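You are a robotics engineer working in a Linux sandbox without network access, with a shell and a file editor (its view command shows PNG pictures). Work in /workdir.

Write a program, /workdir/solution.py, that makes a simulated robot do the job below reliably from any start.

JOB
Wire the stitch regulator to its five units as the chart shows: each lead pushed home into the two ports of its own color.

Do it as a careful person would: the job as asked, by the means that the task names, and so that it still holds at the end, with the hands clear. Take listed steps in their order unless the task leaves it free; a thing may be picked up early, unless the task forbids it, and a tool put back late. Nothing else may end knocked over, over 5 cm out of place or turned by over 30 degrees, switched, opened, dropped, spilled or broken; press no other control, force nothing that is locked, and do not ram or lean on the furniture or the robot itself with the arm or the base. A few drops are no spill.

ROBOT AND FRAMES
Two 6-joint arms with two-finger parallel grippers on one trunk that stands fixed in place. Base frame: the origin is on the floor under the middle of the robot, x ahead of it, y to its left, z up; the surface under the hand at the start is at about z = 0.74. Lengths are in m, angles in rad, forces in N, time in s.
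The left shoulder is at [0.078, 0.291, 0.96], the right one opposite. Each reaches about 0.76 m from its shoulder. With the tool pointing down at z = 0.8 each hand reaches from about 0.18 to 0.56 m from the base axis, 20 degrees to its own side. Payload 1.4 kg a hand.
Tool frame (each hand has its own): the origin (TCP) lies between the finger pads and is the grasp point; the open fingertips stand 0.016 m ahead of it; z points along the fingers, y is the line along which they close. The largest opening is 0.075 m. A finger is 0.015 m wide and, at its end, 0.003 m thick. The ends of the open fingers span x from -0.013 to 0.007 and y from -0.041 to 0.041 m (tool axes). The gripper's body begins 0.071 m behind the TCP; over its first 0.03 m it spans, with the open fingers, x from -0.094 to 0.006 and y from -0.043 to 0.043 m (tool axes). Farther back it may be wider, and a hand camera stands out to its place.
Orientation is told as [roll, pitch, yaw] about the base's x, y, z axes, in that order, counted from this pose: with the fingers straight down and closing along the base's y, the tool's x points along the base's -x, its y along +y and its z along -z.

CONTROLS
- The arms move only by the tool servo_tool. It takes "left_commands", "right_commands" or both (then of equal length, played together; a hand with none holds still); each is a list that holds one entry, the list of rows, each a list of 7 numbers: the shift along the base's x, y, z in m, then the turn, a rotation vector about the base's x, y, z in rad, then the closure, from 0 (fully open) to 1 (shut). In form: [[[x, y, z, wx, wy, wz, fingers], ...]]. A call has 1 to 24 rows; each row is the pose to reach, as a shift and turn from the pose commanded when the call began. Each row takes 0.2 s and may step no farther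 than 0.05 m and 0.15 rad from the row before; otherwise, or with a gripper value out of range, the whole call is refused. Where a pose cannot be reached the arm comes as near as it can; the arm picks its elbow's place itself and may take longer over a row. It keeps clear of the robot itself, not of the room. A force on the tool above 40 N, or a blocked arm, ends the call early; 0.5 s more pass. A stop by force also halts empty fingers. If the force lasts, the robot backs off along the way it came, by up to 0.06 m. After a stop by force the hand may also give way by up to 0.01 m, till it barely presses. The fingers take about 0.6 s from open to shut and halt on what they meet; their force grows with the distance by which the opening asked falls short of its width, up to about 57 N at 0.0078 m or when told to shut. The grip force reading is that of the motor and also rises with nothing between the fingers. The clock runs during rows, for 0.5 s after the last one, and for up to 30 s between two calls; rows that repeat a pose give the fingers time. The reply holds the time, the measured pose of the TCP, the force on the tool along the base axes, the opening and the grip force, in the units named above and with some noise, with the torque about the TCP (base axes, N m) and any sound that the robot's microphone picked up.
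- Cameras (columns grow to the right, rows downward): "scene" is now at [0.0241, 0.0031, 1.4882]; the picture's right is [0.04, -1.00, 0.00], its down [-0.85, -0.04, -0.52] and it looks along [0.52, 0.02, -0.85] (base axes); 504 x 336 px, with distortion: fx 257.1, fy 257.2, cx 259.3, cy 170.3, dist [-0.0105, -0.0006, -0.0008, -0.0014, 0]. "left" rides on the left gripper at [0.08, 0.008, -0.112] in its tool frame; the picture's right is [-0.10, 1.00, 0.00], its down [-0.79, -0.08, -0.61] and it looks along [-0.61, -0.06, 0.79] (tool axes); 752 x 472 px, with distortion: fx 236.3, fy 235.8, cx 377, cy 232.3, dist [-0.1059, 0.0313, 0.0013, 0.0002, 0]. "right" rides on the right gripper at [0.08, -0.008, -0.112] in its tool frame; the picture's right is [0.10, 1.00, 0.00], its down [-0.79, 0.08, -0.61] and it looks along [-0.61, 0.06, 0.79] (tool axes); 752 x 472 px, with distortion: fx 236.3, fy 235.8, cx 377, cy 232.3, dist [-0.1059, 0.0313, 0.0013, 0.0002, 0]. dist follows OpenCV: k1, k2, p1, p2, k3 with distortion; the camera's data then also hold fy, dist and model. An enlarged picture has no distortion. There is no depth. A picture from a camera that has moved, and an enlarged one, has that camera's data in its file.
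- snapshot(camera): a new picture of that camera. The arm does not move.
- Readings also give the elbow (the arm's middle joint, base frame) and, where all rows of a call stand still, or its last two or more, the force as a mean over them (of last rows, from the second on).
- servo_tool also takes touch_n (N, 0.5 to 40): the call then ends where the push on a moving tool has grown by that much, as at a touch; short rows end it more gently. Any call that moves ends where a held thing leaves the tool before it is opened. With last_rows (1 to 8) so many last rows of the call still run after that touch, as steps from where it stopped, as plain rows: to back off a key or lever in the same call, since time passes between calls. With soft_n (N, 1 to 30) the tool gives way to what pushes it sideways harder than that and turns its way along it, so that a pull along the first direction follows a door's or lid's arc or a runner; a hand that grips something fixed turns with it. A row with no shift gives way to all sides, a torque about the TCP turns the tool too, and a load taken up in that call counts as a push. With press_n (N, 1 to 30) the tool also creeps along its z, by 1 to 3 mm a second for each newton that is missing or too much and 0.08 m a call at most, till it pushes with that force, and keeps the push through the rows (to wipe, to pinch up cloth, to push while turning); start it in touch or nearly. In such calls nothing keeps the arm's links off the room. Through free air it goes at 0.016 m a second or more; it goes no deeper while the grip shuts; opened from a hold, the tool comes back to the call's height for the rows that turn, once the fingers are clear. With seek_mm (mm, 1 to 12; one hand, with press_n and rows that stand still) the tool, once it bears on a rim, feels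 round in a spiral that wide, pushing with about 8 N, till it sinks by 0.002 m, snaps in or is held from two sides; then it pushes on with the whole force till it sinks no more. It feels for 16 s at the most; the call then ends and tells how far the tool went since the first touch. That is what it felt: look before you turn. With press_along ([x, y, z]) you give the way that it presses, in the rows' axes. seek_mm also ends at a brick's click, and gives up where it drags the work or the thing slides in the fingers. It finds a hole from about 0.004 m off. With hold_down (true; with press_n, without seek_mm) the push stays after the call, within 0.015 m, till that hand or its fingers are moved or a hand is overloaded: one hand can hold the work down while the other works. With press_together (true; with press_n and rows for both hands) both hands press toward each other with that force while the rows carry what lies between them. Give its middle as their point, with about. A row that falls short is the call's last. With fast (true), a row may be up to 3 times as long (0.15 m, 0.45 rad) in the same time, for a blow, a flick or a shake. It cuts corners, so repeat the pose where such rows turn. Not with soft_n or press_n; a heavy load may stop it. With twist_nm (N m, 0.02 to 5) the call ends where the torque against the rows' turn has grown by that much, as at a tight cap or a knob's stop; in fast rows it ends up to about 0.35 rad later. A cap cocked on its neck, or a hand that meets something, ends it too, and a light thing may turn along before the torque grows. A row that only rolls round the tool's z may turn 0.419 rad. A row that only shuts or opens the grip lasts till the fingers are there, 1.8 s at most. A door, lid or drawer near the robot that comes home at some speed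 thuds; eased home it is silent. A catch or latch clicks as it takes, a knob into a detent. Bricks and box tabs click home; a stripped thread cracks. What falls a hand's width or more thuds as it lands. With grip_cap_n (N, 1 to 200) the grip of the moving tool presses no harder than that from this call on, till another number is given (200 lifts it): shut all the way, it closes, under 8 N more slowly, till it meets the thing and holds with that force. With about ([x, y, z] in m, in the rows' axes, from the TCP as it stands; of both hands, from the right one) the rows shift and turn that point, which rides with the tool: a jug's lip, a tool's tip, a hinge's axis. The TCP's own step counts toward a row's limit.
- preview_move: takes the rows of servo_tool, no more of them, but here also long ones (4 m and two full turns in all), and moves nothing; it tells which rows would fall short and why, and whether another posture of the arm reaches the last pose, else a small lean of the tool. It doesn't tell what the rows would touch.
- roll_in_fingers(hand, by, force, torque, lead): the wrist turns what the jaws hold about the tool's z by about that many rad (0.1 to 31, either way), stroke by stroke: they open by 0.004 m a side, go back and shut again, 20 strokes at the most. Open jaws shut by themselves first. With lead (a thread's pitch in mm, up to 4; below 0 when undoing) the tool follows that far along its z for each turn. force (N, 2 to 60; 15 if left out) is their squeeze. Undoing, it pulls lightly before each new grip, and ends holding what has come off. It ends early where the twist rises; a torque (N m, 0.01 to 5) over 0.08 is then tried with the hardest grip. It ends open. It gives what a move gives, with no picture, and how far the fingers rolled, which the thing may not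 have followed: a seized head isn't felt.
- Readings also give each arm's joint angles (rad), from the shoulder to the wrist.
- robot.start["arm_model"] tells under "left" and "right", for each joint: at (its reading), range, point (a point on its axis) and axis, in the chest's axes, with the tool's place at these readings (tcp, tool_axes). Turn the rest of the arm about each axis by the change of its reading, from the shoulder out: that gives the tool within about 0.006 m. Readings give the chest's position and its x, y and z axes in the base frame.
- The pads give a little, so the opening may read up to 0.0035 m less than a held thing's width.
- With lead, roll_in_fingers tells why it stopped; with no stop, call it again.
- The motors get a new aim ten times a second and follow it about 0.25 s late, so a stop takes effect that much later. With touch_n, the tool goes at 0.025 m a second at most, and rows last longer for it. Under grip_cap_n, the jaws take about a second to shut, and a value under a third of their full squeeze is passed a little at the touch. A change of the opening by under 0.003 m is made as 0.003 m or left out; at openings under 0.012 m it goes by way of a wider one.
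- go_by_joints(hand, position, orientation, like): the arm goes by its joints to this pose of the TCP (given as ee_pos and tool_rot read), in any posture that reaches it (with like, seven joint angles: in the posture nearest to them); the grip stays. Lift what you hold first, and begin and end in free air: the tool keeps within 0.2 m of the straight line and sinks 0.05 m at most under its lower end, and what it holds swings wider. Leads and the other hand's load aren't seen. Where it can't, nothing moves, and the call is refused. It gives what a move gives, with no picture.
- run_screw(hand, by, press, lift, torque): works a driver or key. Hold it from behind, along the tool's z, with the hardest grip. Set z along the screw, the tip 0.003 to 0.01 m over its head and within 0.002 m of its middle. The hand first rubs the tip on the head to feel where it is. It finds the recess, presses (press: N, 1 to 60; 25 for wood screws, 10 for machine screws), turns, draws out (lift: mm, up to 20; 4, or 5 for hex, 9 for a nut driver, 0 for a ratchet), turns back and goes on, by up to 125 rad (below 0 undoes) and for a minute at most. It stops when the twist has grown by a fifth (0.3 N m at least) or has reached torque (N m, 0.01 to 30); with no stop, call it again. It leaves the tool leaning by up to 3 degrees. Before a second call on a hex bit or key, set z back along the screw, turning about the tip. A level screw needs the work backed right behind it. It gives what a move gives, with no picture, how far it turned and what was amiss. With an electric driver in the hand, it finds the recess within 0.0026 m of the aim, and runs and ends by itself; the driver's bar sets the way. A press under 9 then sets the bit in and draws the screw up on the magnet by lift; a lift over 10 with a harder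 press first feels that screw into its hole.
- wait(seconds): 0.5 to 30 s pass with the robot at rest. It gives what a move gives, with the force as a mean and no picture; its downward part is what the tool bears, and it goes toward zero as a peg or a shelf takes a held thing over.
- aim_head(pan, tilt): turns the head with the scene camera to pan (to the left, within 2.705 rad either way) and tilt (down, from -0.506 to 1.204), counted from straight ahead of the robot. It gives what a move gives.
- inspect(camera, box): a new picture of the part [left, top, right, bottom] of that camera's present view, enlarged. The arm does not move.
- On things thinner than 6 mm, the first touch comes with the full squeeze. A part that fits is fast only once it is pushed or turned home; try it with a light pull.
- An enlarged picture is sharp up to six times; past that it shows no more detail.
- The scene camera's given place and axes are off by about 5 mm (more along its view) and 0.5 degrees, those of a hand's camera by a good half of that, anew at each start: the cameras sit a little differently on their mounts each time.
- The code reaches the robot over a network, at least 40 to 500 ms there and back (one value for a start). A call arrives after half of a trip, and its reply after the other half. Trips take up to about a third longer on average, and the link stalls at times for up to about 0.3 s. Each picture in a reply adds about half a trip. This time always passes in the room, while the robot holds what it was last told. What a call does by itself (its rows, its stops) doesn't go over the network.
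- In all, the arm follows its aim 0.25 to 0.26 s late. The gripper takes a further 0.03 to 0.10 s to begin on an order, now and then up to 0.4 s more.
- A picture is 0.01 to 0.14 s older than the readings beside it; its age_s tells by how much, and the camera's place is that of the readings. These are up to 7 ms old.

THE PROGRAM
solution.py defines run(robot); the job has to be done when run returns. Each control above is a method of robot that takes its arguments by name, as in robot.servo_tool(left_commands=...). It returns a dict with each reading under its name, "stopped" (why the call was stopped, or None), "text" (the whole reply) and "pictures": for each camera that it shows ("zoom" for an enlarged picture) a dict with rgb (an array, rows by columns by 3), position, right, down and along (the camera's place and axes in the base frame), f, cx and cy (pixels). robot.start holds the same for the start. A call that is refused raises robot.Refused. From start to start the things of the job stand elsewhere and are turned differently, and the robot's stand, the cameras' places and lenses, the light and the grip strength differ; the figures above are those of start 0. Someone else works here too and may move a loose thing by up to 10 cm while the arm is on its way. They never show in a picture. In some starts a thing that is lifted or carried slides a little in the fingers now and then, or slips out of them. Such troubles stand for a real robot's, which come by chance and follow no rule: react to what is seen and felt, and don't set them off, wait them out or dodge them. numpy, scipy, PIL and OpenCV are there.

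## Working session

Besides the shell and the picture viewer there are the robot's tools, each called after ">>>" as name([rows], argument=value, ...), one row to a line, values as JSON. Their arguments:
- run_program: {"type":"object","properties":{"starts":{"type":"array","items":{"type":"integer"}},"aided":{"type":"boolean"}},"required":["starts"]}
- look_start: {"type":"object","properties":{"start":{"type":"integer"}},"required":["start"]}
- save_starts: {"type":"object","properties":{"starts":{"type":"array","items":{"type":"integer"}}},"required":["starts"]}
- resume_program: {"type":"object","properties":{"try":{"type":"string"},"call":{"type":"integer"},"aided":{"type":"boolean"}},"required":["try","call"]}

Start 0 reads:
clock: 0.0
left_ee_pos: [0.3041, 0.1462, 1.0249]
left_tool_rot: [-0.004, -0.021, -0.002]
left_contact_force: [0.5, -0.5, 0.8]
left_torque: [-0.01, -0.01, 0.0]
left_gripper_width: 0.075
left_grasp_force: 0.2
left_joint angles: [0.494, 0.206, 0.0, 1.414, 1.501, 1.578, 0.492]
left_elbow: [0.125, 0.2648, 1.218]
right_ee_pos: [0.2668, -0.0667, 1.0171]
right_tool_rot: [-0.002, -0.014, 0.007]
right_contact_force: [0.8, -0.5, 0.0]
right_torque: [0.02, -0.03, 0.03]
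right_gripper_width: 0.075
right_grasp_force: 0.1
right_joint angles: [0.756, 0.278, 0.0, 1.358, 1.497, 1.581, 0.749]
right_elbow: [0.127, -0.2371, 1.2139]
chest position: [0.0001, -0.0002, 0.9599]
chest axes: [[1.0, 0.0, 0.0], [0.0, 1.0, 0.0], [0.0, 0.0, 1.0]]
head pan, tilt: [0.044, 1.023]
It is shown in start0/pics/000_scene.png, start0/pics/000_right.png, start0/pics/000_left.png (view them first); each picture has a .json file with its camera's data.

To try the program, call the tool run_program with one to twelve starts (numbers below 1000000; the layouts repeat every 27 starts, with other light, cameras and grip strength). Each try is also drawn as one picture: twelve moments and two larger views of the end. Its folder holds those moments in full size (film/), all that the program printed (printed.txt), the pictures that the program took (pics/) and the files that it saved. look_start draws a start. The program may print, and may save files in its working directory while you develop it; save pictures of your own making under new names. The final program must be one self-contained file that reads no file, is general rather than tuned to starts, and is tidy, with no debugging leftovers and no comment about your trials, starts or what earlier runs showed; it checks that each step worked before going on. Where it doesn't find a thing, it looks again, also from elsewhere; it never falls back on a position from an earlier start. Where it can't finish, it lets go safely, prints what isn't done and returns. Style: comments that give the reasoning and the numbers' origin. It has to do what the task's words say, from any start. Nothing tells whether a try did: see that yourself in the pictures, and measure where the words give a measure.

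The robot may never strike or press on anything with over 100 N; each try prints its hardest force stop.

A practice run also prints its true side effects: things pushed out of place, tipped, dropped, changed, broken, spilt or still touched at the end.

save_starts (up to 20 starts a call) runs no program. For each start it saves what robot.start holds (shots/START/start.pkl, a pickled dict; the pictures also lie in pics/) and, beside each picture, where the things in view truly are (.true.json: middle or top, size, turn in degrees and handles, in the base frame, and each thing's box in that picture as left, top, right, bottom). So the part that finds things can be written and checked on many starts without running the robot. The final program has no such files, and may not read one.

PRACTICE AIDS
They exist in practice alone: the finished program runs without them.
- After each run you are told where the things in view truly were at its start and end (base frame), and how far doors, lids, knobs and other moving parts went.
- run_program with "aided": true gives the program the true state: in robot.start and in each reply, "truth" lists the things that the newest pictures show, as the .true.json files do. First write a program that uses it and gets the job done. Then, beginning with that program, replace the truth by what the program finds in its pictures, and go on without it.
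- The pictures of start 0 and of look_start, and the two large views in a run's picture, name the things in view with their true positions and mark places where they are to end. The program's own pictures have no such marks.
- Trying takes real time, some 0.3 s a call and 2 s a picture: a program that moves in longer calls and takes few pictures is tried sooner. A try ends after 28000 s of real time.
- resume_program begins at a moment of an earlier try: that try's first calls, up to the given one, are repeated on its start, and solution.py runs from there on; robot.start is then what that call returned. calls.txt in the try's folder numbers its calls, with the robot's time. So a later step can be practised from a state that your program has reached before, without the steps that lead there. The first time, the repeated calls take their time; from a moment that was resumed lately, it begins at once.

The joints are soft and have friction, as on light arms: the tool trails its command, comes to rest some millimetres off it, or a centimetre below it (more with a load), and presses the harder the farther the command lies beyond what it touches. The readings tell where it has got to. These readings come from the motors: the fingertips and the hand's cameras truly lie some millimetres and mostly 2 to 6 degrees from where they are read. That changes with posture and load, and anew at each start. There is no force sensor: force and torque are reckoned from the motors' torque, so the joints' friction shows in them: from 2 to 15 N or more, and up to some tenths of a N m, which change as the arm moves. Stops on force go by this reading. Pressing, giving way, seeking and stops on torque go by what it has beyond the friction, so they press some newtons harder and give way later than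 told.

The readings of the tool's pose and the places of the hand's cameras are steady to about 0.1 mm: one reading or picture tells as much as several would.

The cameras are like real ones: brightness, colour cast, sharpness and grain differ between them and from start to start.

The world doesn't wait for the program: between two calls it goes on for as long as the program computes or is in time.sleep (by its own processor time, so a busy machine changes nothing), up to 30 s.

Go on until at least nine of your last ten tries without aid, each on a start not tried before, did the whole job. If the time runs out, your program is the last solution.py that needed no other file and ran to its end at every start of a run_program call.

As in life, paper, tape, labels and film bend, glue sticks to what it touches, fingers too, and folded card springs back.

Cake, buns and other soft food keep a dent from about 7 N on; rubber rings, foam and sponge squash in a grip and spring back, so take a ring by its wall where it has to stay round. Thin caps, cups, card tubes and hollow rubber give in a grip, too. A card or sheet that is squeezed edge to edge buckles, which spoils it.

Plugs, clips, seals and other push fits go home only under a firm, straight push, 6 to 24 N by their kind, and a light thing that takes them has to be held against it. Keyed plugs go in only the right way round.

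```bash
cd /workdir; ls -laR . | head -50; cat start0/pics/*.json; nproc; free -g; python3 -c "import cv2, scipy, numpy; print(cv2.__version__, scipy.__version__, numpy.__version__)"; pip list 2>/dev/null
```

```text
.:
total 16
drwxr-xr-x  4 agent agent 4096 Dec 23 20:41 .
drwxr-xr-x 22 root  root  4096 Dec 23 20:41 ..
drwxr-xr-x  2 agent agent 4096 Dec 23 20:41 pics
drwxr-xr-x  3 agent agent 4096 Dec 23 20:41 start0

./pics:
total 8
drwxr-xr-x 2 agent agent 4096 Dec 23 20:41 .
drwxr-xr-x 4 agent agent 4096 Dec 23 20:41 ..

./start0:
total 12
drwxr-xr-x 3 agent agent 4096 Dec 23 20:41 .
drwxr-xr-x 4 agent agent 4096 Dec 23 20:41 ..
drwxr-xr-x 2 agent agent 4096 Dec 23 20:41 pics

./start0/pics:
total 1144
drwxr-xr-x 2 agent agent   4096 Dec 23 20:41 .
drwxr-xr-x 3 agent agent   4096 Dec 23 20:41 ..
-rw-r--r-- 1 agent agent    277 Jan  1  1970 000_left.json
-rw-r--r-- 1 agent agent 419795 Jan  1  1970 000_left.png
-rw-r--r-- 1 agent agent    276 Jan  1  1970 000_right.json
-rw-r--r-- 1 agent agent 477471 Jan  1  1970 000_right.png
-rw-r--r-- 1 agent agent    278 Jan  1  1970 000_scene.json
-rw-r--r-- 1 agent agent 249681 Jan  1  1970 000_scene.png
{"position": [0.2223, 0.1544, 1.135], "right": [0.0988, 0.9951, -0.0033], "down": [0.7747, -0.0749, 0.6278], "along": [0.6245, -0.0645, -0.7784], "f": 236.3, "cx": 377.0, "cy": 232.3, "fy": 235.8, "dist": [-0.1059, 0.0313, 0.0013, 0.0002, 0], "model": "radial", "age_s": 0.026}{"position": [0.1851, -0.0747, 1.1276], "right": [-0.1047, 0.9945, -0.0044], "down": [0.7792, 0.0848, 0.621], "along": [0.618, 0.0616, -0.7837], "f": 236.3, "cx": 377.0, "cy": 232.3, "fy": 235.8, "dist": [-0.1059, 0.0313, 0.0013, 0.0002, 0], "model": "radial", "age_s": 0.049}{"position": [0.0241, 0.0031, 1.4882], "right": [0.0433, -0.9991, 0.0], "down": [-0.8526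, -0.0369, -0.5213], "along": [0.5208, 0.0225, -0.8534], "f": 257.1, "cx": 259.3, "cy": 170.3, "fy": 257.2, "dist": [-0.0105, -0.0006, -0.0008, -0.0014, 0], "model": "radial", "age_s": 0.05}2
               total        used        free      shared  buff/cache   available
Mem:               3           0           3           0           0           3
Swap:              0           0           0
4.12.0 1.16.1 2.3.5
```

View /workdir/start0/pics/000_scene.png

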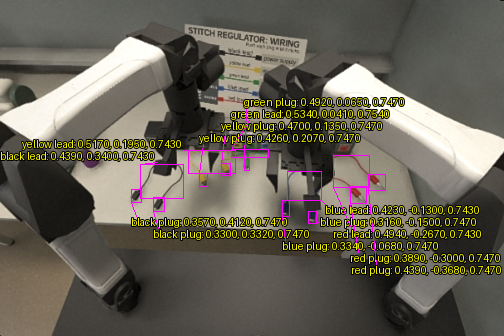

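View /workdir/start0/pics/000_right.png

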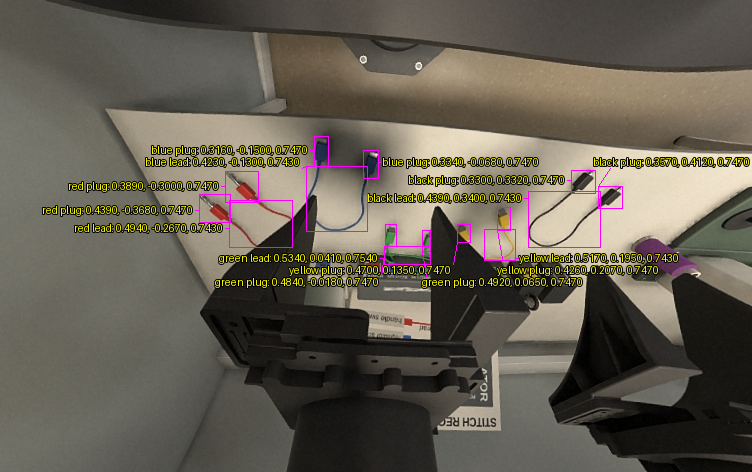

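View /workdir/start0/pics/000_left.png

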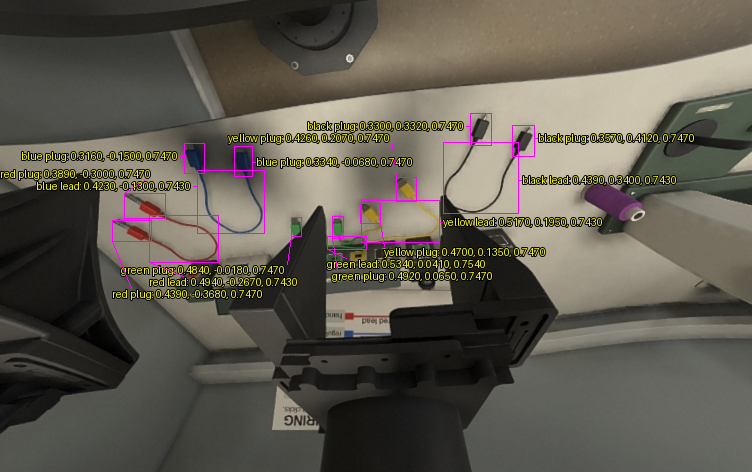

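>>> save_starts(starts=[0,1,2,3,4,5,6,7,8,9,10,11,12,13])

```text
shots/0: start.pkl, pics/000_scene.true.json, pics/000_right.true.json, pics/000_left.true.json
shots/1: start.pkl, pics/000_scene.true.json, pics/000_right.true.json, pics/000_left.true.json
shots/2: start.pkl, pics/000_scene.true.json, pics/000_right.true.json, pics/000_left.true.json
shots/3: start.pkl, pics/000_scene.true.json, pics/000_right.true.json, pics/000_left.true.json
shots/4: start.pkl, pics/000_scene.true.json, pics/000_right.true.json, pics/000_left.true.json
shots/5: start.pkl, pics/000_scene.true.json, pics/000_right.true.json, pics/000_left.true.json
shots/6: start.pkl, pics/000_scene.true.json, pics/000_right.true.json, pics/000_left.true.json
shots/7: start.pkl, pics/000_scene.true.json, pics/000_right.true.json, pics/000_left.true.json
shots/8: start.pkl, pics/000_scene.true.json, pics/000_right.true.json, pics/000_left.true.json
shots/9: start.pkl, pics/000_scene.true.json, pics/000_right.true.json, pics/000_left.true.json
shots/10: start.pkl, pics/000_scene.true.json, pics/000_right.true.json, pics/000_left.true.json
shots/11: start.pkl, pics/000_scene.true.json, pics/000_right.true.json, pics/000_left.true.json
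shots/12: start.pkl, pics/000_scene.true.json, pics/000_right.true.json, pics/000_left.true.json
shots/13: start.pkl, pics/000_scene.true.json, pics/000_right.true.json, pics/000_left.true.json
```

>>> look_start(start=1)

```text
clock: 0.0
left_ee_pos: [0.3216, 0.2279, 0.9882]
left_tool_rot: [0.014, 0.008, -0.002]
left_contact_force: [0.1, 0.7, 0.4]
left_torque: [-0.01, 0.0, -0.01]
left_gripper_width: 0.0751
left_grasp_force: 0.1
left_joint angles: [0.237, 0.171, 0.0, 1.609, 1.374, 1.581, 0.236]
left_elbow: [0.123, 0.2851, 1.2201]
right_ee_pos: [0.269, -0.0572, 0.9883]
right_tool_rot: [-0.002, -0.014, 0.005]
right_contact_force: [0.0, -0.8, -0.6]
right_torque: [-0.01, -0.02, -0.02]
right_gripper_width: 0.0751
right_grasp_force: 0.2
right_joint angles: [0.771, 0.297, 0.0, 1.447, 1.389, 1.581, 0.766]
right_elbow: [0.1301, -0.2321, 1.2121]
chest position: [0.0, 0.0001, 0.96]
chest axes: [[1.0, 0.0, 0.0], [0.0, 1.0, 0.0], [0.0, 0.0, 1.0]]
head pan, tilt: [0.279, 0.911]
pictures: runs/002_start1/pics/000_scene.png, runs/002_start1/pics/000_right.png, runs/002_start1/pics/000_left.png
```

```bash
cd /workdir; ls shots/0 shots/0/pics; cat shots/0/pics/000_scene.true.json; echo; python3 -c "
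import pickle
d=pickle.load(open('shots/0/start.pkl','rb'))
for k,v in d.items():
    if k=='pictures':
        for c,p in v.items(): print(c,{a:(b if a!='rgb' else b.shape) for a,b in p.items()})
    else: print(k,repr(v))
"
```

```text
shots/0:
pics
start.pkl

shots/0/pics:
000_left.json
000_left.png
000_left.true.json
000_right.json
000_right.png
000_right.true.json
000_scene.json
000_scene.png
000_scene.true.json
{"time_s": 0.0, "things": [{"name": "black lead", "centre": [0.439, 0.34, 0.743], "corners": [[0.378, 0.405, 0.747], [0.352, 0.325, 0.747], [0.457, 0.285, 0.742], [0.492, 0.365, 0.742]], "top_z": 0.747, "box": [140, 164, 183, 198]}, {"name": "black plug", "centre": [0.357, 0.412, 0.747], "size": [0.018, 0.015, 0.05], "yaw": 72.0, "tilt": 90, "foot_top_z": [0.74, 0.755], "box": [131, 189, 141, 202]}, {"name": "black plug", "centre": [0.33, 0.332, 0.747], "size": [0.018, 0.015, 0.05], "yaw": 72.0, "tilt": 90, "foot_top_z": [0.74, 0.755], "box": [153, 197, 164, 211]}, {"name": "yellow lead", "centre": [0.517, 0.195, 0.743], "corners": [[0.524, 0.269, 0.742], [0.447, 0.22, 0.747], [0.526, 0.11, 0.743], [0.542, 0.126, 0.743]], "top_z": 0.748, "box": [188, 150, 235, 173]}, {"name": "yellow plug", "centre": [0.426, 0.207, 0.747], "size": [0.018, 0.015, 0.053], "yaw": 121.0, "tilt": 90, "foot_top_z": [0.74, 0.755], "box": [199, 173, 207, 186]}, {"name": "yellow plug", "centre": [0.47, 0.135, 0.747], "size": [0.018, 0.015, 0.053], "yaw": 121.0, "tilt": 90, "foot_top_z": [0.74, 0.755], "box": [221, 163, 230, 175]}, {"name": "green lead", "centre": [0.534, 0.041, 0.754], "corners": [[0.516, 0.114, 0.766], [0.508, -0.021, 0.747], [0.531, -0.026, 0.759], [0.536, 0.111, 0.767]], "top_z": 0.774, "box": [231, 149, 268, 157]}, {"name": "green plug", "centre": [0.492, 0.065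, 0.747], "size": [0.018, 0.015, 0.053], "yaw": 84.0, "tilt": 90, "foot_top_z": [0.74, 0.755], "box": [244, 157, 249, 170]}, {"name": "green plug", "centre": [0.484, -0.018, 0.747], "size": [0.018, 0.015, 0.053], "yaw": 84.0, "tilt": 90, "foot_top_z": [0.74, 0.755]}, {"name": "blue lead", "centre": [0.423, -0.13, 0.743], "corners": [[0.356, -0.072, 0.747], [0.338, -0.154, 0.747], [0.45, -0.178, 0.742], [0.473, -0.105, 0.742]], "top_z": 0.747, "box": [287, 171, 321, 200]}, {"name": "blue plug", "centre": [0.334, -0.068, 0.747], "size": [0.018, 0.015, 0.049], "yaw": 78.0, "tilt": 90, "foot_top_z": [0.74, 0.755], "box": [282, 200, 289, 216]}, {"name": "blue plug", "centre": [0.316, -0.15, 0.747], "size": [0.018, 0.015, 0.049], "yaw": 78.0, "tilt": 90, "foot_top_z": [0.74, 0.755], "box": [308, 211, 316, 223]}, {"name": "red lead", "centre": [0.494, -0.267, 0.743], "corners": [[0.5, -0.208, 0.742], [0.415, -0.28, 0.747], [0.465, -0.348, 0.747], [0.542, -0.295, 0.742]], "top_z": 0.747, "box": [333, 155, 369, 187]}, {"name": "red plug", "centre": [0.389, -0.3, 0.747], "size": [0.018, 0.015, 0.07], "yaw": 126.0, "tilt": 90, "foot_top_z": [0.74, 0.755], "box": [350, 186, 366, 203]}, {"name": "red plug", "centre": [0.439, -0.368, 0.747], "size": [0.018, 0.015, 0.07], "yaw": 126.0, "tilt": 90, "foot_top_z": [0.74, 0.755], "box": [368, 174, 385, 190]}]}
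stopped None
text 'clock: 0.0\nleft_ee_pos: [0.3041, 0.1462, 1.0249]\nleft_tool_rot: [-0.004, -0.021, -0.002]\nleft_contact_force: [0.5, -0.5, 0.8]\nleft_torque: [-0.01, -0.01, 0.0]\nleft_gripper_width: 0.075\nleft_grasp_force: 0.2\nleft_joint angles: [0.494, 0.206, 0.0, 1.414, 1.501, 1.578, 0.492]\nleft_elbow: [0.125, 0.2648, 1.218]\nright_ee_pos: [0.2668, -0.0667, 1.0171]\nright_tool_rot: [-0.002, -0.014, 0.007]\nright_contact_force: [0.8, -0.5, 0.0]\nright_torque: [0.02, -0.03, 0.03]\nright_gripper_width: 0.075\nright_grasp_force: 0.1\nright_joint angles: [0.756, 0.278, 0.0, 1.358, 1.497, 1.581, 0.749]\nright_elbow: [0.127, -0.2371, 1.2139]\nchest position: [0.0001, -0.0002, 0.9599]\nchest axes: [[1.0, 0.0, 0.0], [0.0, 1.0, 0.0], [0.0, 0.0, 1.0]]\nhead pan, tilt: [0.044, 1.023]'
clock 0.0
left_ee_pos [0.3041, 0.1462, 1.0249]
left_tool_rot [-0.004, -0.021, -0.002]
left_contact_force [0.5, -0.5, 0.8]
left_torque [-0.01, -0.01, 0.0]
left_gripper_width 0.075
left_grasp_force 0.2
left_joint angles [0.494, 0.206, 0.0, 1.414, 1.501, 1.578, 0.492]
left_elbow [0.125, 0.2648, 1.218]
right_ee_pos [0.2668, -0.0667, 1.0171]
right_tool_rot [-0.002, -0.014, 0.007]
right_contact_force [0.8, -0.5, 0.0]
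right_torque [0.02, -0.03, 0.03]
right_gripper_width 0.075
right_grasp_force 0.1
right_joint angles [0.756, 0.278, 0.0, 1.358, 1.497, 1.581, 0.749]
right_elbow [0.127, -0.2371, 1.2139]
chest position [0.0001, -0.0002, 0.9599]
chest axes [[1.0, 0.0, 0.0], [0.0, 1.0, 0.0], [0.0, 0.0, 1.0]]
head pan, tilt [0.044, 1.023]
scene {'position': array([0.0241, 0.0031, 1.4882]), 'right': array([ 0.0433, -0.9991,  0.    ]), 'down': array([-0.8526, -0.0369, -0.5213]), 'along': array([ 0.5208,  0.0225, -0.8534]), 'f': 257.1, 'cx': 259.3, 'cy': 170.3, 'fy': 257.2, 'dist': array([-0.0105, -0.0006, -0.0008, -0.0014,  0.    ]), 'model': 'radial', 'age_s': 0.05, 'rgb': (336, 504, 3)}
right {'position': array([ 0.1851, -0.0747,  1.1276]), 'right': array([-0.1047,  0.9945, -0.0044]), 'down': array([0.7792, 0.0848, 0.621 ]), 'along': array([ 0.618 ,  0.0616, -0.7837]), 'f': 236.3, 'cx': 377.0, 'cy': 232.3, 'fy': 235.8, 'dist': array([-0.1059,  0.0313,  0.0013,  0.0002,  0.    ]), 'model': 'radial', 'age_s': 0.049, 'rgb': (472, 752, 3)}
left {'position': array([0.2223, 0.1544, 1.135 ]), 'right': array([ 0.0988,  0.9951, -0.0033]), 'down': array([ 0.7747, -0.0749,  0.6278]), 'along': array([ 0.6245, -0.0645, -0.7784]), 'f': 236.3, 'cx': 377.0, 'cy': 232.3, 'fy': 235.8, 'dist': array([-0.1059,  0.0313,  0.0013,  0.0002,  0.    ]), 'model': 'radial', 'age_s': 0.026, 'rgb': (472, 752, 3)}
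arm_model {'left': {'at': [0.4934, 0.20647, 0.0, 1.41424, 1.50063, 1.5776, 0.49131], 'range': [[-2.58309, 3.01942], [-1.53589, 2.05949], [0.0, 0.0], [0.03491, 3.05433], [-1.53589, 1.53589], [0.03491, 3.10669], [-2.05949, 2.05949]], 'point': [[0.06, 0.3, -0.0409], [0.0776, 0.2905, 0.0], [0.0776, 0.2905, 0.0], [0.1253, 0.2649, 0.2584], [0.3434, 0.1475, 0.3061], [0.3795, 0.1281, 0.2329], [0.3455, 0.1467, 0.1968]], 'axis': [[0.0, 0.0, -1.0], [0.4737, 0.8807, 0.0], [0.0, 0.0, 0.0], [0.4737, 0.8807, 0.0], [0.4737, 0.8807, 0.0], [0.8805, -0.4736, 0.0203], [-0.021, 0.0037, 0.9998]], 'slides': [False, False, False, False, False, False, False], 'tcp': [0.3042, 0.1463, 0.0649], 'tool_axes': [[-0.9998, 0.002, -0.0211], [0.0021, 1.0, -0.0036], [0.021, -0.0037, -0.9998]]}, 'right': {'at': [0.75485, 0.27733, 0.0, 1.35752, 1.49819, 1.58109, 0.74805], 'range': [[-2.58309, 3.01942], [-1.53589, 2.05949], [0.0, 0.0], [0.03491, 3.05433], [-1.53589, 1.53589], [0.03491, 3.10669], [-2.05949, 2.05949]], 'point': [[0.06, -0.3, -0.0409], [0.0745, -0.2863, 0.0], [0.0745, -0.2863, 0.0], [0.1272, -0.2367, 0.2539], [0.3081, -0.0666, 0.2981], [0.3373, -0.0391, 0.2244], [0.309, -0.0662, 0.1888]], 'axis': [[0.0, 0.0, 1.0], [-0.6852, 0.7283, 0.0], [0.0, 0.0, 0.0], [-0.6852, 0.7283, 0.0], [-0.6852, 0.7283, 0.0], [-0.7283, -0.6852, -0.0086], [0.0133, -0.0016, -0.9999]], 'slides': [False, False, False, False, False, False, False], 'tcp': [0.2668, -0.0667, 0.0572], 'tool_axes': [[-0.9999, -0.0067, -0.0132], [-0.0067, 1.0, -0.0016], [0.0133, -0.0016, -0.9999]]}}
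```

View /workdir/runs/002_start1/pics/000_scene.png

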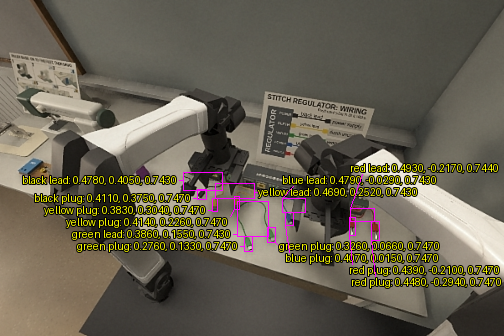

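```bash
cd /workdir; cat > solution.py <<'EOF'
import numpy as np, json, pickle
def run(robot):
    s=robot.start
    print(json.dumps(s.get('truth'),default=str))
    L=np.array(s['left_ee_pos']);R=np.array(s['right_ee_pos'])
    dl=np.array([0.25,0.45,1.05])-L; dr=np.array([0.25,-0.45,1.05])-R
    n=12
    r=robot.servo_tool(left_commands=[[list(dl*(i+1)/n)+[0,0,0,0] for i in range(n)]],right_commands=[[list(dr*(i+1)/n)+[0,0,0,0] for i in range(n)]])
    print(r['text']); print(r.keys(), r['pictures'].keys())
    r=robot.aim_head(pan=0,tilt=0.95)
    print(r['text'],r['pictures'].keys())
    r=robot.snapshot(camera='scene')
    print(r['text'])
    print(json.dumps(r.get('truth'),default=str))
    for box in ([180,80,340,190],[100,100,220,180],[200,110,284,166],[280,100,400,180]):
        r=robot.inspect(camera='scene',box=box)
        print(r['text'],{k:(v if k!='rgb' else v.shape) for k,v in r['pictures']['zoom'].items()})
    print(json.dumps(r.get('truth'),default=str))
EOF
```

```text
(no output)
```

>>> run_program(starts=[0], aided=true)

```text
start 0: the program ran to its end; ended at 6 s after 7 calls; force stops 0; side effects: none; picture: runs/003_start0/film.png
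truly, at the start (base frame, m): black lead middle [0.439, 0.34, 0.743]; black plug middle [0.357, 0.412, 0.747], turned 72.0 degrees; black plug middle [0.33, 0.332, 0.747], turned 72.0 degrees; yellow lead middle [0.517, 0.195, 0.743]; yellow plug middle [0.426, 0.207, 0.747], turned 121.0 degrees; yellow plug middle [0.47, 0.135, 0.747], turned 121.0 degrees; green lead middle [0.534, 0.041, 0.754]; green plug middle [0.492, 0.065, 0.747], turned 84.0 degrees; green plug middle [0.484, -0.018, 0.747], turned 84.0 degrees; blue lead middle [0.423, -0.13, 0.743]; blue plug middle [0.334, -0.068, 0.747], turned 78.0 degrees; blue plug middle [0.316, -0.15, 0.747], turned 78.0 degrees; red lead middle [0.494, -0.267, 0.743]; red plug middle [0.389, -0.3, 0.747], turned 126.0 degrees; red plug middle [0.439, -0.368, 0.747], turned 126.0 degrees
truly, at the end (base frame, m): black lead middle [0.439, 0.34, 0.743]; black plug middle [0.357, 0.412, 0.747], turned 72.0 degrees; black plug middle [0.33, 0.332, 0.747], turned 72.0 degrees; yellow lead middle [0.517, 0.195, 0.743]; yellow plug middle [0.426, 0.207, 0.747], turned 121.0 degrees; yellow plug middle [0.47, 0.135, 0.747], turned 121.0 degrees; green lead middle [0.534, 0.041, 0.754]; green plug middle [0.492, 0.065, 0.747], turned 84.0 degrees; green plug middle [0.484, -0.018, 0.747], turned 84.0 degrees; blue lead middle [0.423, -0.13, 0.743]; blue plug middle [0.334, -0.068, 0.747], turned 78.0 degrees; blue plug middle [0.316, -0.15, 0.747], turned 78.0 degrees; red lead middle [0.494, -0.267, 0.743]; red plug middle [0.389, -0.3, 0.747], turned 126.0 degrees; red plug middle [0.439, -0.368, 0.747], turned 126.0 degrees; quilting thread cone middle [0.475, 0.6, 0.79], turned -90.0 degrees
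291.1, 'age_s': 0.023, 'rgb': (332, 504, 3)}
[{"name": "black lead", "centre": [0.439, 0.34, 0.743], "corners": [[0.378, 0.405, 0.747], [0.352, 0.325, 0.747], [0.457, 0.285, 0.742], [0.492, 0.365, 0.742]], "top_z": 0.747}, {"name": "black plug", "centre": [0.357, 0.412, 0.747], "size": [0.018, 0.015, 0.05], "yaw": 72.0, "tilt": 90, "foot_top_z": [0.74, 0.755]}, {"name": "black plug", "centre": [0.33, 0.332, 0.747], "size": [0.018, 0.015, 0.05], "yaw": 72.0, "tilt": 90, "foot_top_z": [0.74, 0.755]}, {"name": "yellow lead", "centre": [0.517, 0.195, 0.743], "corners": [[0.524, 0.269, 0.742], [0.447, 0.22, 0.747], [0.526, 0.11, 0.743], [0.542, 0.126, 0.743]], "top_z": 0.748}, {"name": "yellow plug", "centre": [0.426, 0.207, 0.747], "size": [0.018, 0.015, 0.053], "yaw": 121.0, "tilt": 90, "foot_top_z": [0.74, 0.755]}, {"name": "yellow plug", "centre": [0.47, 0.135, 0.747], "size": [0.018, 0.015, 0.053], "yaw": 121.0, "tilt": 90, "foot_top_z": [0.74, 0.755]}, {"name": "green lead", "centre": [0.534, 0.041, 0.754], "corners": [[0.516, 0.114, 0.766], [0.508, -0.021, 0.747], [0.531, -0.026, 0.759], [0.536, 0.111, 0.767]], "top_z": 0.774}, {"name": "green plug", "centre": [0.492, 0.065, 0.747], "size": [0.018, 0.015, 0.053], "yaw": 84.0, "tilt": 90, "foot_top_z": [0.74, 0.755]}, {"name": "green plug", "centre": [0.484, -0.018, 0.747], "size": [0.018, 0.015, 0.053], "yaw": 84.0, "tilt": 90, "foot_top_z": [0.74, 0.755]}, {"name": "blue lead", "centre": [0.423, -0.13, 0.743], "corners": [[0.356, -0.072, 0.747], [0.338, -0.154, 0.747], [0.45, -0.178, 0.742], [0.473, -0.105, 0.742]], "top_z": 0.747}, {"name": "blue plug", "centre": [0.334, -0.068, 0.747], "size": [0.018, 0.015, 0.049], "yaw": 78.0, "tilt": 90, "foot_top_z": [0.74, 0.755]}, {"name": "blue plug", "centre": [0.316, -0.15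, 0.747], "size": [0.018, 0.015, 0.049], "yaw": 78.0, "tilt": 90, "foot_top_z": [0.74, 0.755]}, {"name": "red lead", "centre": [0.494, -0.267, 0.743], "corners": [[0.5, -0.208, 0.742], [0.415, -0.28, 0.747], [0.465, -0.348, 0.747], [0.542, -0.295, 0.742]], "top_z": 0.747}, {"name": "red plug", "centre": [0.389, -0.3, 0.747], "size": [0.018, 0.015, 0.07], "yaw": 126.0, "tilt": 90, "foot_top_z": [0.74, 0.755]}, {"name": "red plug", "centre": [0.439, -0.368, 0.747], "size": [0.018, 0.015, 0.07], "yaw": 126.0, "tilt": 90, "foot_top_z": [0.74, 0.755]}, {"name": "quilting thread cone", "centre": [0.475, 0.6, 0.79], "size": [0.049, 0.049, 0.1], "yaw": -90.0, "tilt": 0, "foot_top_z": [0.74, 0.84]}]
```

```bash
cd /workdir; ls -R runs/003_start0; cut -c1-400 runs/003_start0/printed.txt | head -80; cat runs/003_start0/calls.txt
```

```text
runs/003_start0:
calls.txt
film
film.png
pics
printed.txt
solution.py

runs/003_start0/film:
00_0s.png
01_0s.png
02_0s.png
03_4s.png
04_4s.png
05_4s.png
06_4s.png
07_4s.png
08_4s.png
09_6s.png
10_6s.png
11_6s.png

runs/003_start0/pics:
000_left.json
000_left.png
000_right.json
000_right.png
000_scene.json
000_scene.png
003_scene.json
003_scene.png
004_zoom.json
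004_zoom.png
005_zoom.json
005_zoom.png
006_zoom.json
006_zoom.png
007_zoom.json
007_zoom.png
[{"name": "black lead", "centre": [0.439, 0.34, 0.743], "corners": [[0.378, 0.405, 0.747], [0.352, 0.325, 0.747], [0.457, 0.285, 0.742], [0.492, 0.365, 0.742]], "top_z": 0.747}, {"name": "black plug", "centre": [0.357, 0.412, 0.747], "size": [0.018, 0.015, 0.05], "yaw": 72.0, "tilt": 90, "foot_top_z": [0.74, 0.755]}, {"name": "black plug", "centre": [0.33, 0.332, 0.747], "size": [0.018, 0.015, 0.0
clock: 2.3
left_ee_pos: [0.275, 0.3331, 1.0381]
left_tool_rot: [0.005, -0.032, 0.002]
left_contact_force: [2.5, 0.4, 0.5]
left_torque: [0.06, -0.02, 0.02]
left_gripper_width: 0.075
left_grasp_force: 0.0
left_joint angles: [-0.127, -0.047, 0.0, 1.635, 1.522, 1.573, -0.126]
left_elbow: [0.0669, 0.301, 1.224]
left hand out of reach, approached as far as the arm can: row 8 (row 8: joint 4 at its end (1 is at the shoulder); short by 0.017 m and 0.0 rad)
right_ee_pos: [0.2621, -0.3127, 1.0348]
right_tool_rot: [-0.018, -0.023, 0.002]
right_contact_force: [1.3, 0.4, 0.9]
right_torque: [-0.05, -0.07, -0.01]
right_gripper_width: 0.075
right_grasp_force: 0.1
right_joint angles: [-0.04, -0.098, 0.0, 1.696, 1.52, 1.587, -0.042]
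right_elbow: [0.054, -0.3002, 1.2231]
right hand out of reach, approached as far as the arm can: row 8 (row 8: joint 4 at its end (1 is at the shoulder); short by 0.011 m and 0.0 rad)
left joints allow a turn about the tool's z of: [1.047, -1.396]
right joints allow a turn about the tool's z of: [0.873, -0.873]
chest position: [0.0001, -0.0002, 0.9599]
chest axes: [[1.0, 0.0, 0.0], [0.0, 1.0, 0.0], [0.0, 0.0, 1.0]]
head pan, tilt: [0.044, 1.023]
dict_keys(['stopped', 'text', 'clock', 'left_ee_pos', 'left_tool_rot', 'left_contact_force', 'left_torque', 'left_gripper_width', 'left_grasp_force', 'left_joint angles', 'left_elbow', 'left hand out of reach, approached as far as the arm can', 'right_ee_pos', 'right_tool_rot', 'right_contact_force', 'right_torque', 'right_gripper_width', 'right_grasp_force', 'right_joint angles', 'right_elbow', '
clock: 3.6
left_ee_pos: [0.2749, 0.3331, 1.038]
left_tool_rot: [0.005, -0.032, 0.002]
left_contact_force: [1.2, -0.1, 1.3]
left_torque: [0.03, -0.03, 0.05]
left_gripper_width: 0.075
left_grasp_force: 0.1
left_joint angles: [-0.127, -0.047, 0.0, 1.635, 1.522, 1.573, -0.124]
left_elbow: [0.0669, 0.301, 1.224]
right_ee_pos: [0.2621, -0.3127, 1.0348]
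right_tool_rot: [-0.018, -0.023, 0.0]
right_contact_force: [1.6, 0.6, 0.4]
right_torque: [-0.02, -0.04, 0.01]
right_gripper_width: 0.075
right_grasp_force: 0.1
right_joint angles: [-0.04, -0.098, 0.0, 1.696, 1.52, 1.587, -0.042]
right_elbow: [0.054, -0.3002, 1.2231]
chest position: [0.0001, -0.0002, 0.9599]
chest axes: [[1.0, 0.0, 0.0], [0.0, 1.0, 0.0], [0.0, 0.0, 1.0]]
head pan, tilt: [0.002, 0.951] dict_keys([])
taken
[{"name": "black lead", "centre": [0.439, 0.34, 0.743], "corners": [[0.378, 0.405, 0.747], [0.352, 0.325, 0.747], [0.457, 0.285, 0.742], [0.492, 0.365, 0.742]], "top_z": 0.747}, {"name": "black plug", "centre": [0.357, 0.412, 0.747], "size": [0.018, 0.015, 0.05], "yaw": 72.0, "tilt": 90, "foot_top_z": [0.74, 0.755]}, {"name": "black plug", "centre": [0.33, 0.332, 0.747], "size": [0.018, 0.015, 0.0
3.01 times; it has an f, cx and cy of its own {'position': array([2.8700e-02, 2.0000e-04, 1.4933e+00]), 'right': array([ 0.0024, -1.    ,  0.    ]), 'down': array([-0.8146, -0.002 , -0.5801]), 'along': array([ 0.5801,  0.0014, -0.8146]), 'f': 773.7, 'cx': 249.4, 'cy': 272.1, 'age_s': 0.037, 'rgb': (332, 504, 3)}
4.14 times; it has an f, cx and cy of its own {'position': array([2.8700e-02, 2.0000e-04, 1.4933e+00]), 'right': array([ 0.0024, -1.    ,  0.    ]), 'down': array([-0.8146, -0.002 , -0.5801]), 'along': array([ 0.5801,  0.0014, -0.8146]), 'f': 1063.2, 'cx': 663.1, 'cy': 291.1, 'age_s': 0.021, 'rgb': (332, 504, 3)}
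5.93 times; it has an f, cx and cy of its own {'position': array([2.8700e-02, 2.0000e-04, 1.4933e+00]), 'right': array([ 0.0024, -1.    ,  0.    ]), 'down': array([-0.8146, -0.002 , -0.5801]), 'along': array([ 0.5801,  0.0014, -0.8146]), 'f': 1524.4, 'cx': 354.2, 'cy': 357.2, 'age_s': 0.039, 'rgb': (332, 504, 3)}
4.13 times; it has an f, cx and cy of its own {'position': array([2.8700e-02, 2.0000e-04, 1.4933e+00]), 'right': array([ 0.0024, -1.    ,  0.    ]), 'down': array([-0.8146, -0.002 , -0.5801]), 'along': array([ 0.5801,  0.0014, -0.8146]), 'f': 1061.0, 'cx': -83.0, 'cy': 291.1, 'age_s': 0.023, 'rgb': (332, 504, 3)}
[{"name": "black lead", "centre": [0.439, 0.34, 0.743], "corners": [[0.378, 0.405, 0.747], [0.352, 0.325, 0.747], [0.457, 0.285, 0.742], [0.492, 0.365, 0.742]], "top_z": 0.747}, {"name": "black plug", "centre": [0.357, 0.412, 0.747], "size": [0.018, 0.015, 0.05], "yaw": 72.0, "tilt": 90, "foot_top_z": [0.74, 0.755]}, {"name": "black plug", "centre": [0.33, 0.332, 0.747], "size": [0.018, 0.015, 0.0
1 2.3 s servo_tool
2 3.6 s aim_head
3 3.9 s snapshot
4 4.4 s inspect
5 4.8 s inspect
6 5.3 s inspect
7 5.7 s inspect
```

View /workdir/runs/003_start0/film.png

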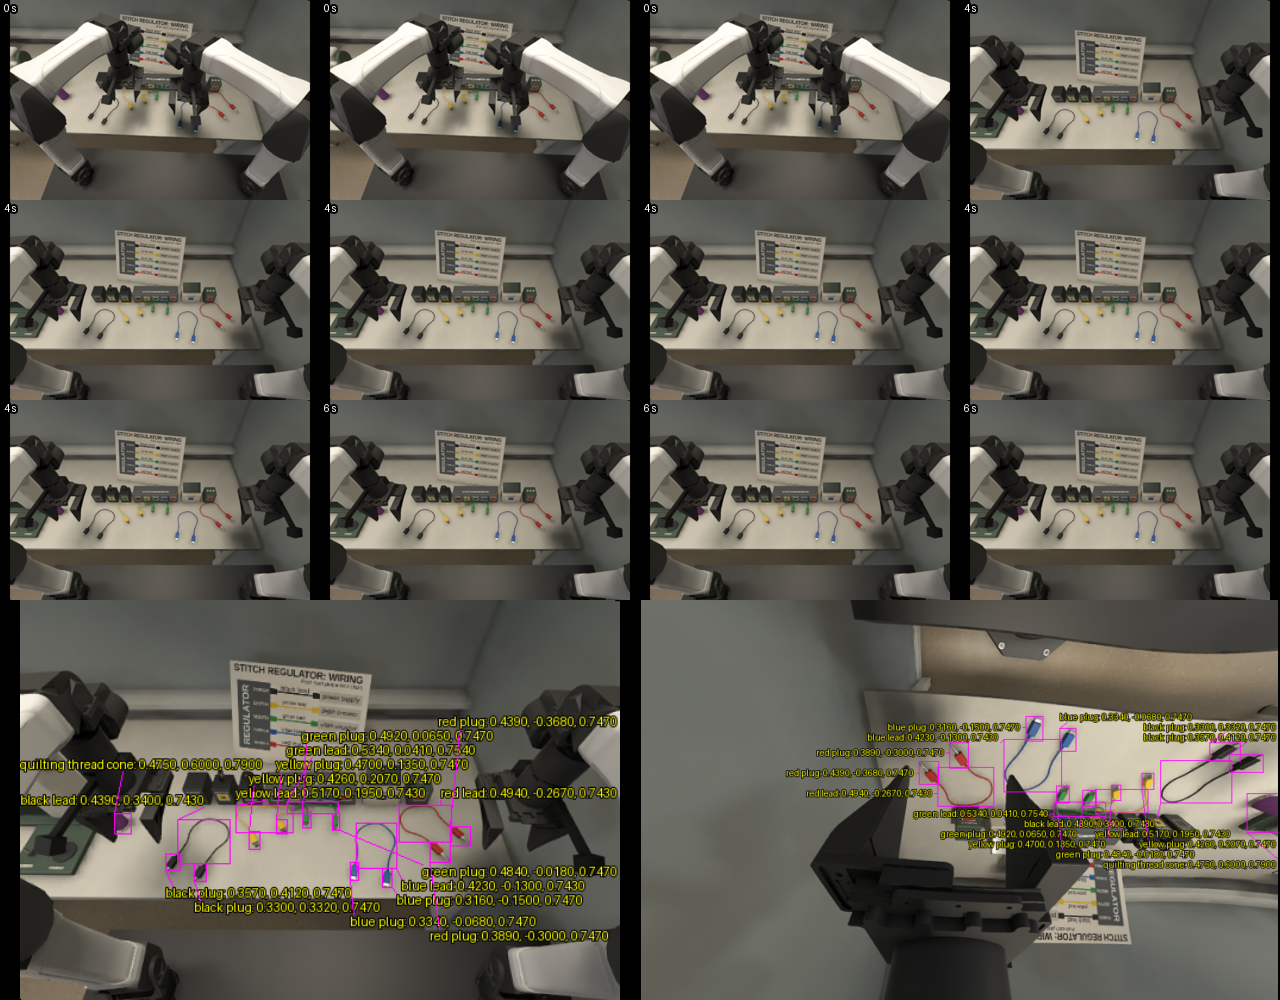

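```bash
cd /workdir; cat > mont.py <<'EOF'
import sys, cv2, numpy as np
def mont(files,out,cols=2,scale=1.0,label=True):
    ims=[]
    for f in files:
        im=cv2.imread(f) if isinstance(f,str) else f
        if scale!=1: im=cv2.resize(im,None,fx=scale,fy=scale,interpolation=cv2.INTER_CUBIC if scale>1 else cv2.INTER_AREA)
        if label and isinstance(f,str):
            im=im.copy(); cv2.putText(im,'/'.join(f.split('/')[1::2])[:-4],(3,12),cv2.FONT_HERSHEY_SIMPLEX,0.4,(255,0,255),1)
        ims.append(im)
    h=max(i.shape[0] for i in ims); w=max(i.shape[1] for i in ims)
    rows=(len(ims)+cols-1)//cols
    M=np.zeros((rows*h,cols*w,3),np.uint8)
    for k,i in enumerate(ims): M[k//cols*h:k//cols*h+i.shape[0],k%cols*w:k%cols*w+i.shape[1]]=i
    cv2.imwrite(out,M)
if __name__=='__main__':
    mont(sys.argv[4:],sys.argv[1],int(sys.argv[2]),float(sys.argv[3]))
EOF
python3 mont.py /tmp/m.png 2 1.6 runs/003_start0/pics/00[4-7]_zoom.png
```

```text
(no output)
```

View /tmp/m.png

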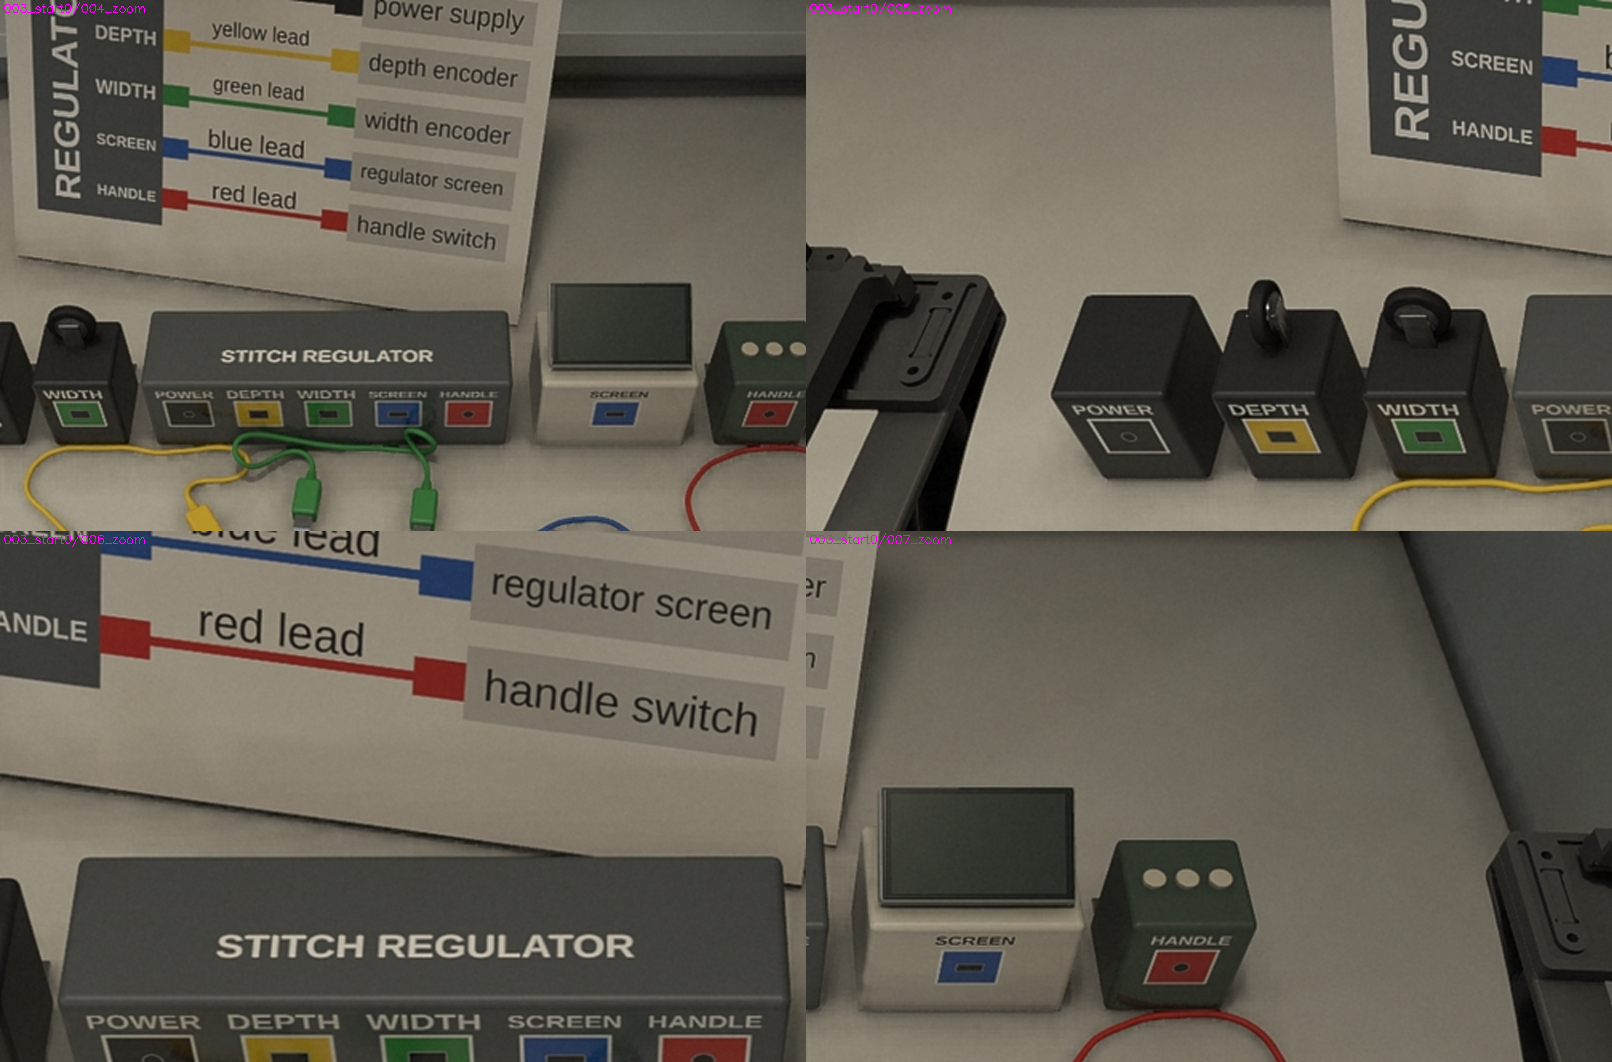

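```bash
cd /workdir; python3 - <<'EOF'
import json,glob
for s in range(14):
    seen={}
    for c in ('scene','left','right'):
        for t in json.load(open(f'shots/{s}/pics/000_{c}.true.json'))['things']:
            seen[(t['name'],tuple(t['centre']))]=t
    print(s,' '.join(f"{k[0][:3]}({t['centre'][0]:.2f},{t['centre'][1]:.2f},{t['centre'][2]:.3f},{t['yaw']:.0f},{t['tilt']})" for k,t in sorted(seen.items()) if 'plug' in k[0]))
    print('   ',[(k[0],k[1]) for k in seen if 'plug' not in k[0] and 'lead' not in k[0]])
EOF
cat > solution.py <<'EOF'
import numpy as np, json, pickle
def run(robot):
    s=robot.start
    L=np.array(s['left_ee_pos']);R=np.array(s['right_ee_pos'])
    dl=np.array([0.22,0.45,0.97])-L; dr=np.array([0.22,-0.45,0.97])-R
    n=12
    r=robot.servo_tool(left_commands=[[list(dl*(i+1)/n)+[0,0,0,0] for i in range(n)]],right_commands=[[list(dr*(i+1)/n)+[0,0,0,0] for i in range(n)]])
    r=robot.aim_head(pan=0,tilt=0.95)
    r=robot.snapshot(camera='scene')
    for box in ([110,100,260,240],[250,100,400,240]):
        r=robot.inspect(camera='scene',box=box)
EOF
```

```text
0 bla(0.33,0.33,0.747,72,90) bla(0.36,0.41,0.747,72,90) blu(0.32,-0.15,0.747,78,90) blu(0.33,-0.07,0.747,78,90) gre(0.48,-0.02,0.747,84,90) gre(0.49,0.07,0.747,84,90) red(0.39,-0.30,0.747,126,90) red(0.44,-0.37,0.747,126,90) yel(0.43,0.21,0.747,121,90) yel(0.47,0.14,0.747,121,90)
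    []
1 bla(0.41,0.38,0.747,79,90) bla(0.43,0.46,0.747,79,90) blu(0.41,0.01,0.747,121,90) blu(0.45,-0.06,0.747,121,90) gre(0.28,0.13,0.747,127,90) gre(0.33,0.07,0.747,127,90) red(0.44,-0.21,0.747,96,90) red(0.45,-0.29,0.747,96,90) yel(0.38,0.30,0.747,112,90) yel(0.41,0.23,0.747,112,90)
    []
2 bla(0.38,0.38,0.747,87,90) bla(0.39,0.46,0.747,87,90) blu(0.38,-0.06,0.747,125,90) blu(0.43,-0.12,0.747,125,90) gre(0.26,0.06,0.747,83,90) gre(0.27,0.14,0.747,82,90) red(0.34,-0.26,0.747,89,90) red(0.34,-0.18,0.747,89,90) yel(0.41,0.13,0.747,101,90) yel(0.42,0.05,0.747,102,90)
    []
3 bla(0.33,0.25,0.747,82,90) bla(0.34,0.33,0.747,84,90) blu(0.34,-0.18,0.747,102,90) blu(0.36,-0.26,0.747,102,90) gre(0.40,-0.03,0.747,110,90) gre(0.43,-0.11,0.747,110,90) red(0.33,-0.33,0.747,120,90) red(0.38,-0.40,0.747,120,90) yel(0.40,0.15,0.747,113,90) yel(0.43,0.07,0.747,113,90)
    [('wiring chart', (0.731, -0.133, 0.873))]
4 bla(0.38,0.32,0.747,79,90) bla(0.40,0.41,0.747,79,90) blu(0.40,-0.16,0.747,80,90) blu(0.41,-0.08,0.747,80,90) gre(0.37,0.08,0.747,115,90) gre(0.40,0.00,0.747,115,90) red(0.34,-0.29,0.747,85,90) red(0.34,-0.21,0.747,85,90) yel(0.46,0.06,0.747,73,90) yel(0.48,0.14,0.747,73,90)
    []
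5 bla(0.37,0.39,0.747,75,90) bla(0.39,0.47,0.747,75,90) blu(0.38,-0.05,0.747,92,90) blu(0.39,-0.13,0.747,92,90) gre(0.30,0.09,0.747,97,90) gre(0.31,0.01,0.747,97,90) red(0.37,-0.25,0.747,118,90) red(0.41,-0.33,0.747,118,90) yel(0.37,0.26,0.747,69,90) yel(0.40,0.34,0.747,69,90)
    []
6 bla(0.30,0.47,0.747,109,90) bla(0.33,0.39,0.747,109,90) blu(0.40,-0.10,0.747,65,90) blu(0.44,-0.02,0.747,65,90) gre(0.38,0.04,0.747,52,90) gre(0.43,0.10,0.747,52,90) red(0.39,-0.21,0.747,118,90) red(0.43,-0.29,0.747,118,90) yel(0.28,0.27,0.747,112,90) yel(0.31,0.19,0.747,112,90)
    [('wiring chart', (0.745, 0.169, 0.873))]
7 bla(0.43,0.39,0.747,65,90) bla(0.46,0.46,0.747,65,90) blu(0.44,-0.16,0.747,88,90) blu(0.44,-0.07,0.747,88,90) gre(0.32,0.10,0.747,104,90) gre(0.34,0.02,0.747,104,90) red(0.40,-0.31,0.747,63,90) red(0.44,-0.23,0.747,63,90) yel(0.43,0.14,0.747,95,90) yel(0.43,0.06,0.747,95,90)
    []
8 bla(0.31,0.28,0.747,90,90) bla(0.31,0.36,0.747,90,90) blu(0.33,-0.13,0.747,122,90) blu(0.38,-0.20,0.747,122,90) gre(0.42,0.07,0.747,94,90) gre(0.43,-0.01,0.747,94,90) red(0.42,-0.35,0.747,85,90) red(0.43,-0.27,0.747,85,90) yel(0.35,0.22,0.747,93,90) yel(0.35,0.14,0.747,93,90)
    []
9 bla(0.35,0.29,0.747,68,90) bla(0.39,0.37,0.747,68,90) blu(0.37,-0.13,0.747,76,90) blu(0.39,-0.05,0.747,76,90) gre(0.37,0.03,0.747,74,90) gre(0.39,0.11,0.747,74,90) red(0.41,-0.29,0.747,69,90) red(0.44,-0.21,0.747,69,90) yel(0.43,0.25,0.747,93,90) yel(0.44,0.17,0.747,93,90)
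    []
10 bla(0.31,0.36,0.747,114,90) bla(0.34,0.28,0.747,114,90) blu(0.33,-0.06,0.747,85,90) blu(0.34,0.03,0.747,85,90) gre(0.45,0.08,0.747,109,90) gre(0.48,-0.00,0.747,109,90) red(0.43,-0.26,0.747,92,90) red(0.43,-0.34,0.747,92,90) yel(0.43,0.26,0.747,67,90) yel(0.46,0.33,0.748,67,90)
    []
11 bla(0.39,0.42,0.747,99,90) bla(0.40,0.34,0.747,99,90) blu(0.33,-0.03,0.747,120,90) blu(0.37,-0.10,0.747,120,90) gre(0.34,0.11,0.747,116,90) gre(0.38,0.04,0.747,116,90) red(0.37,-0.17,0.747,113,90) red(0.41,-0.24,0.747,113,90) yel(0.30,0.20,0.747,80,90) yel(0.31,0.28,0.747,80,90)
    []
12 bla(0.45,0.39,0.747,50,90) bla(0.50,0.45,0.747,50,90) blu(0.39,-0.05,0.747,94,90) blu(0.39,-0.13,0.747,94,90) gre(0.46,-0.08,0.747,69,90) gre(0.49,-0.01,0.747,69,90) red(0.42,-0.29,0.747,54,90) red(0.47,-0.22,0.747,54,90) yel(0.36,0.27,0.747,93,90) yel(0.36,0.19,0.747,93,90)
    []
13 bla(0.40,0.33,0.747,59,90) bla(0.45,0.40,0.747,59,90) blu(0.26,-0.01,0.747,95,90) blu(0.26,-0.09,0.747,95,90) gre(0.40,-0.01,0.747,85,90) gre(0.41,0.07,0.747,85,90) red(0.34,-0.35,0.747,80,90) red(0.36,-0.27,0.747,80,90) yel(0.30,0.28,0.747,103,90) yel(0.32,0.20,0.747,103,90)
    []
```

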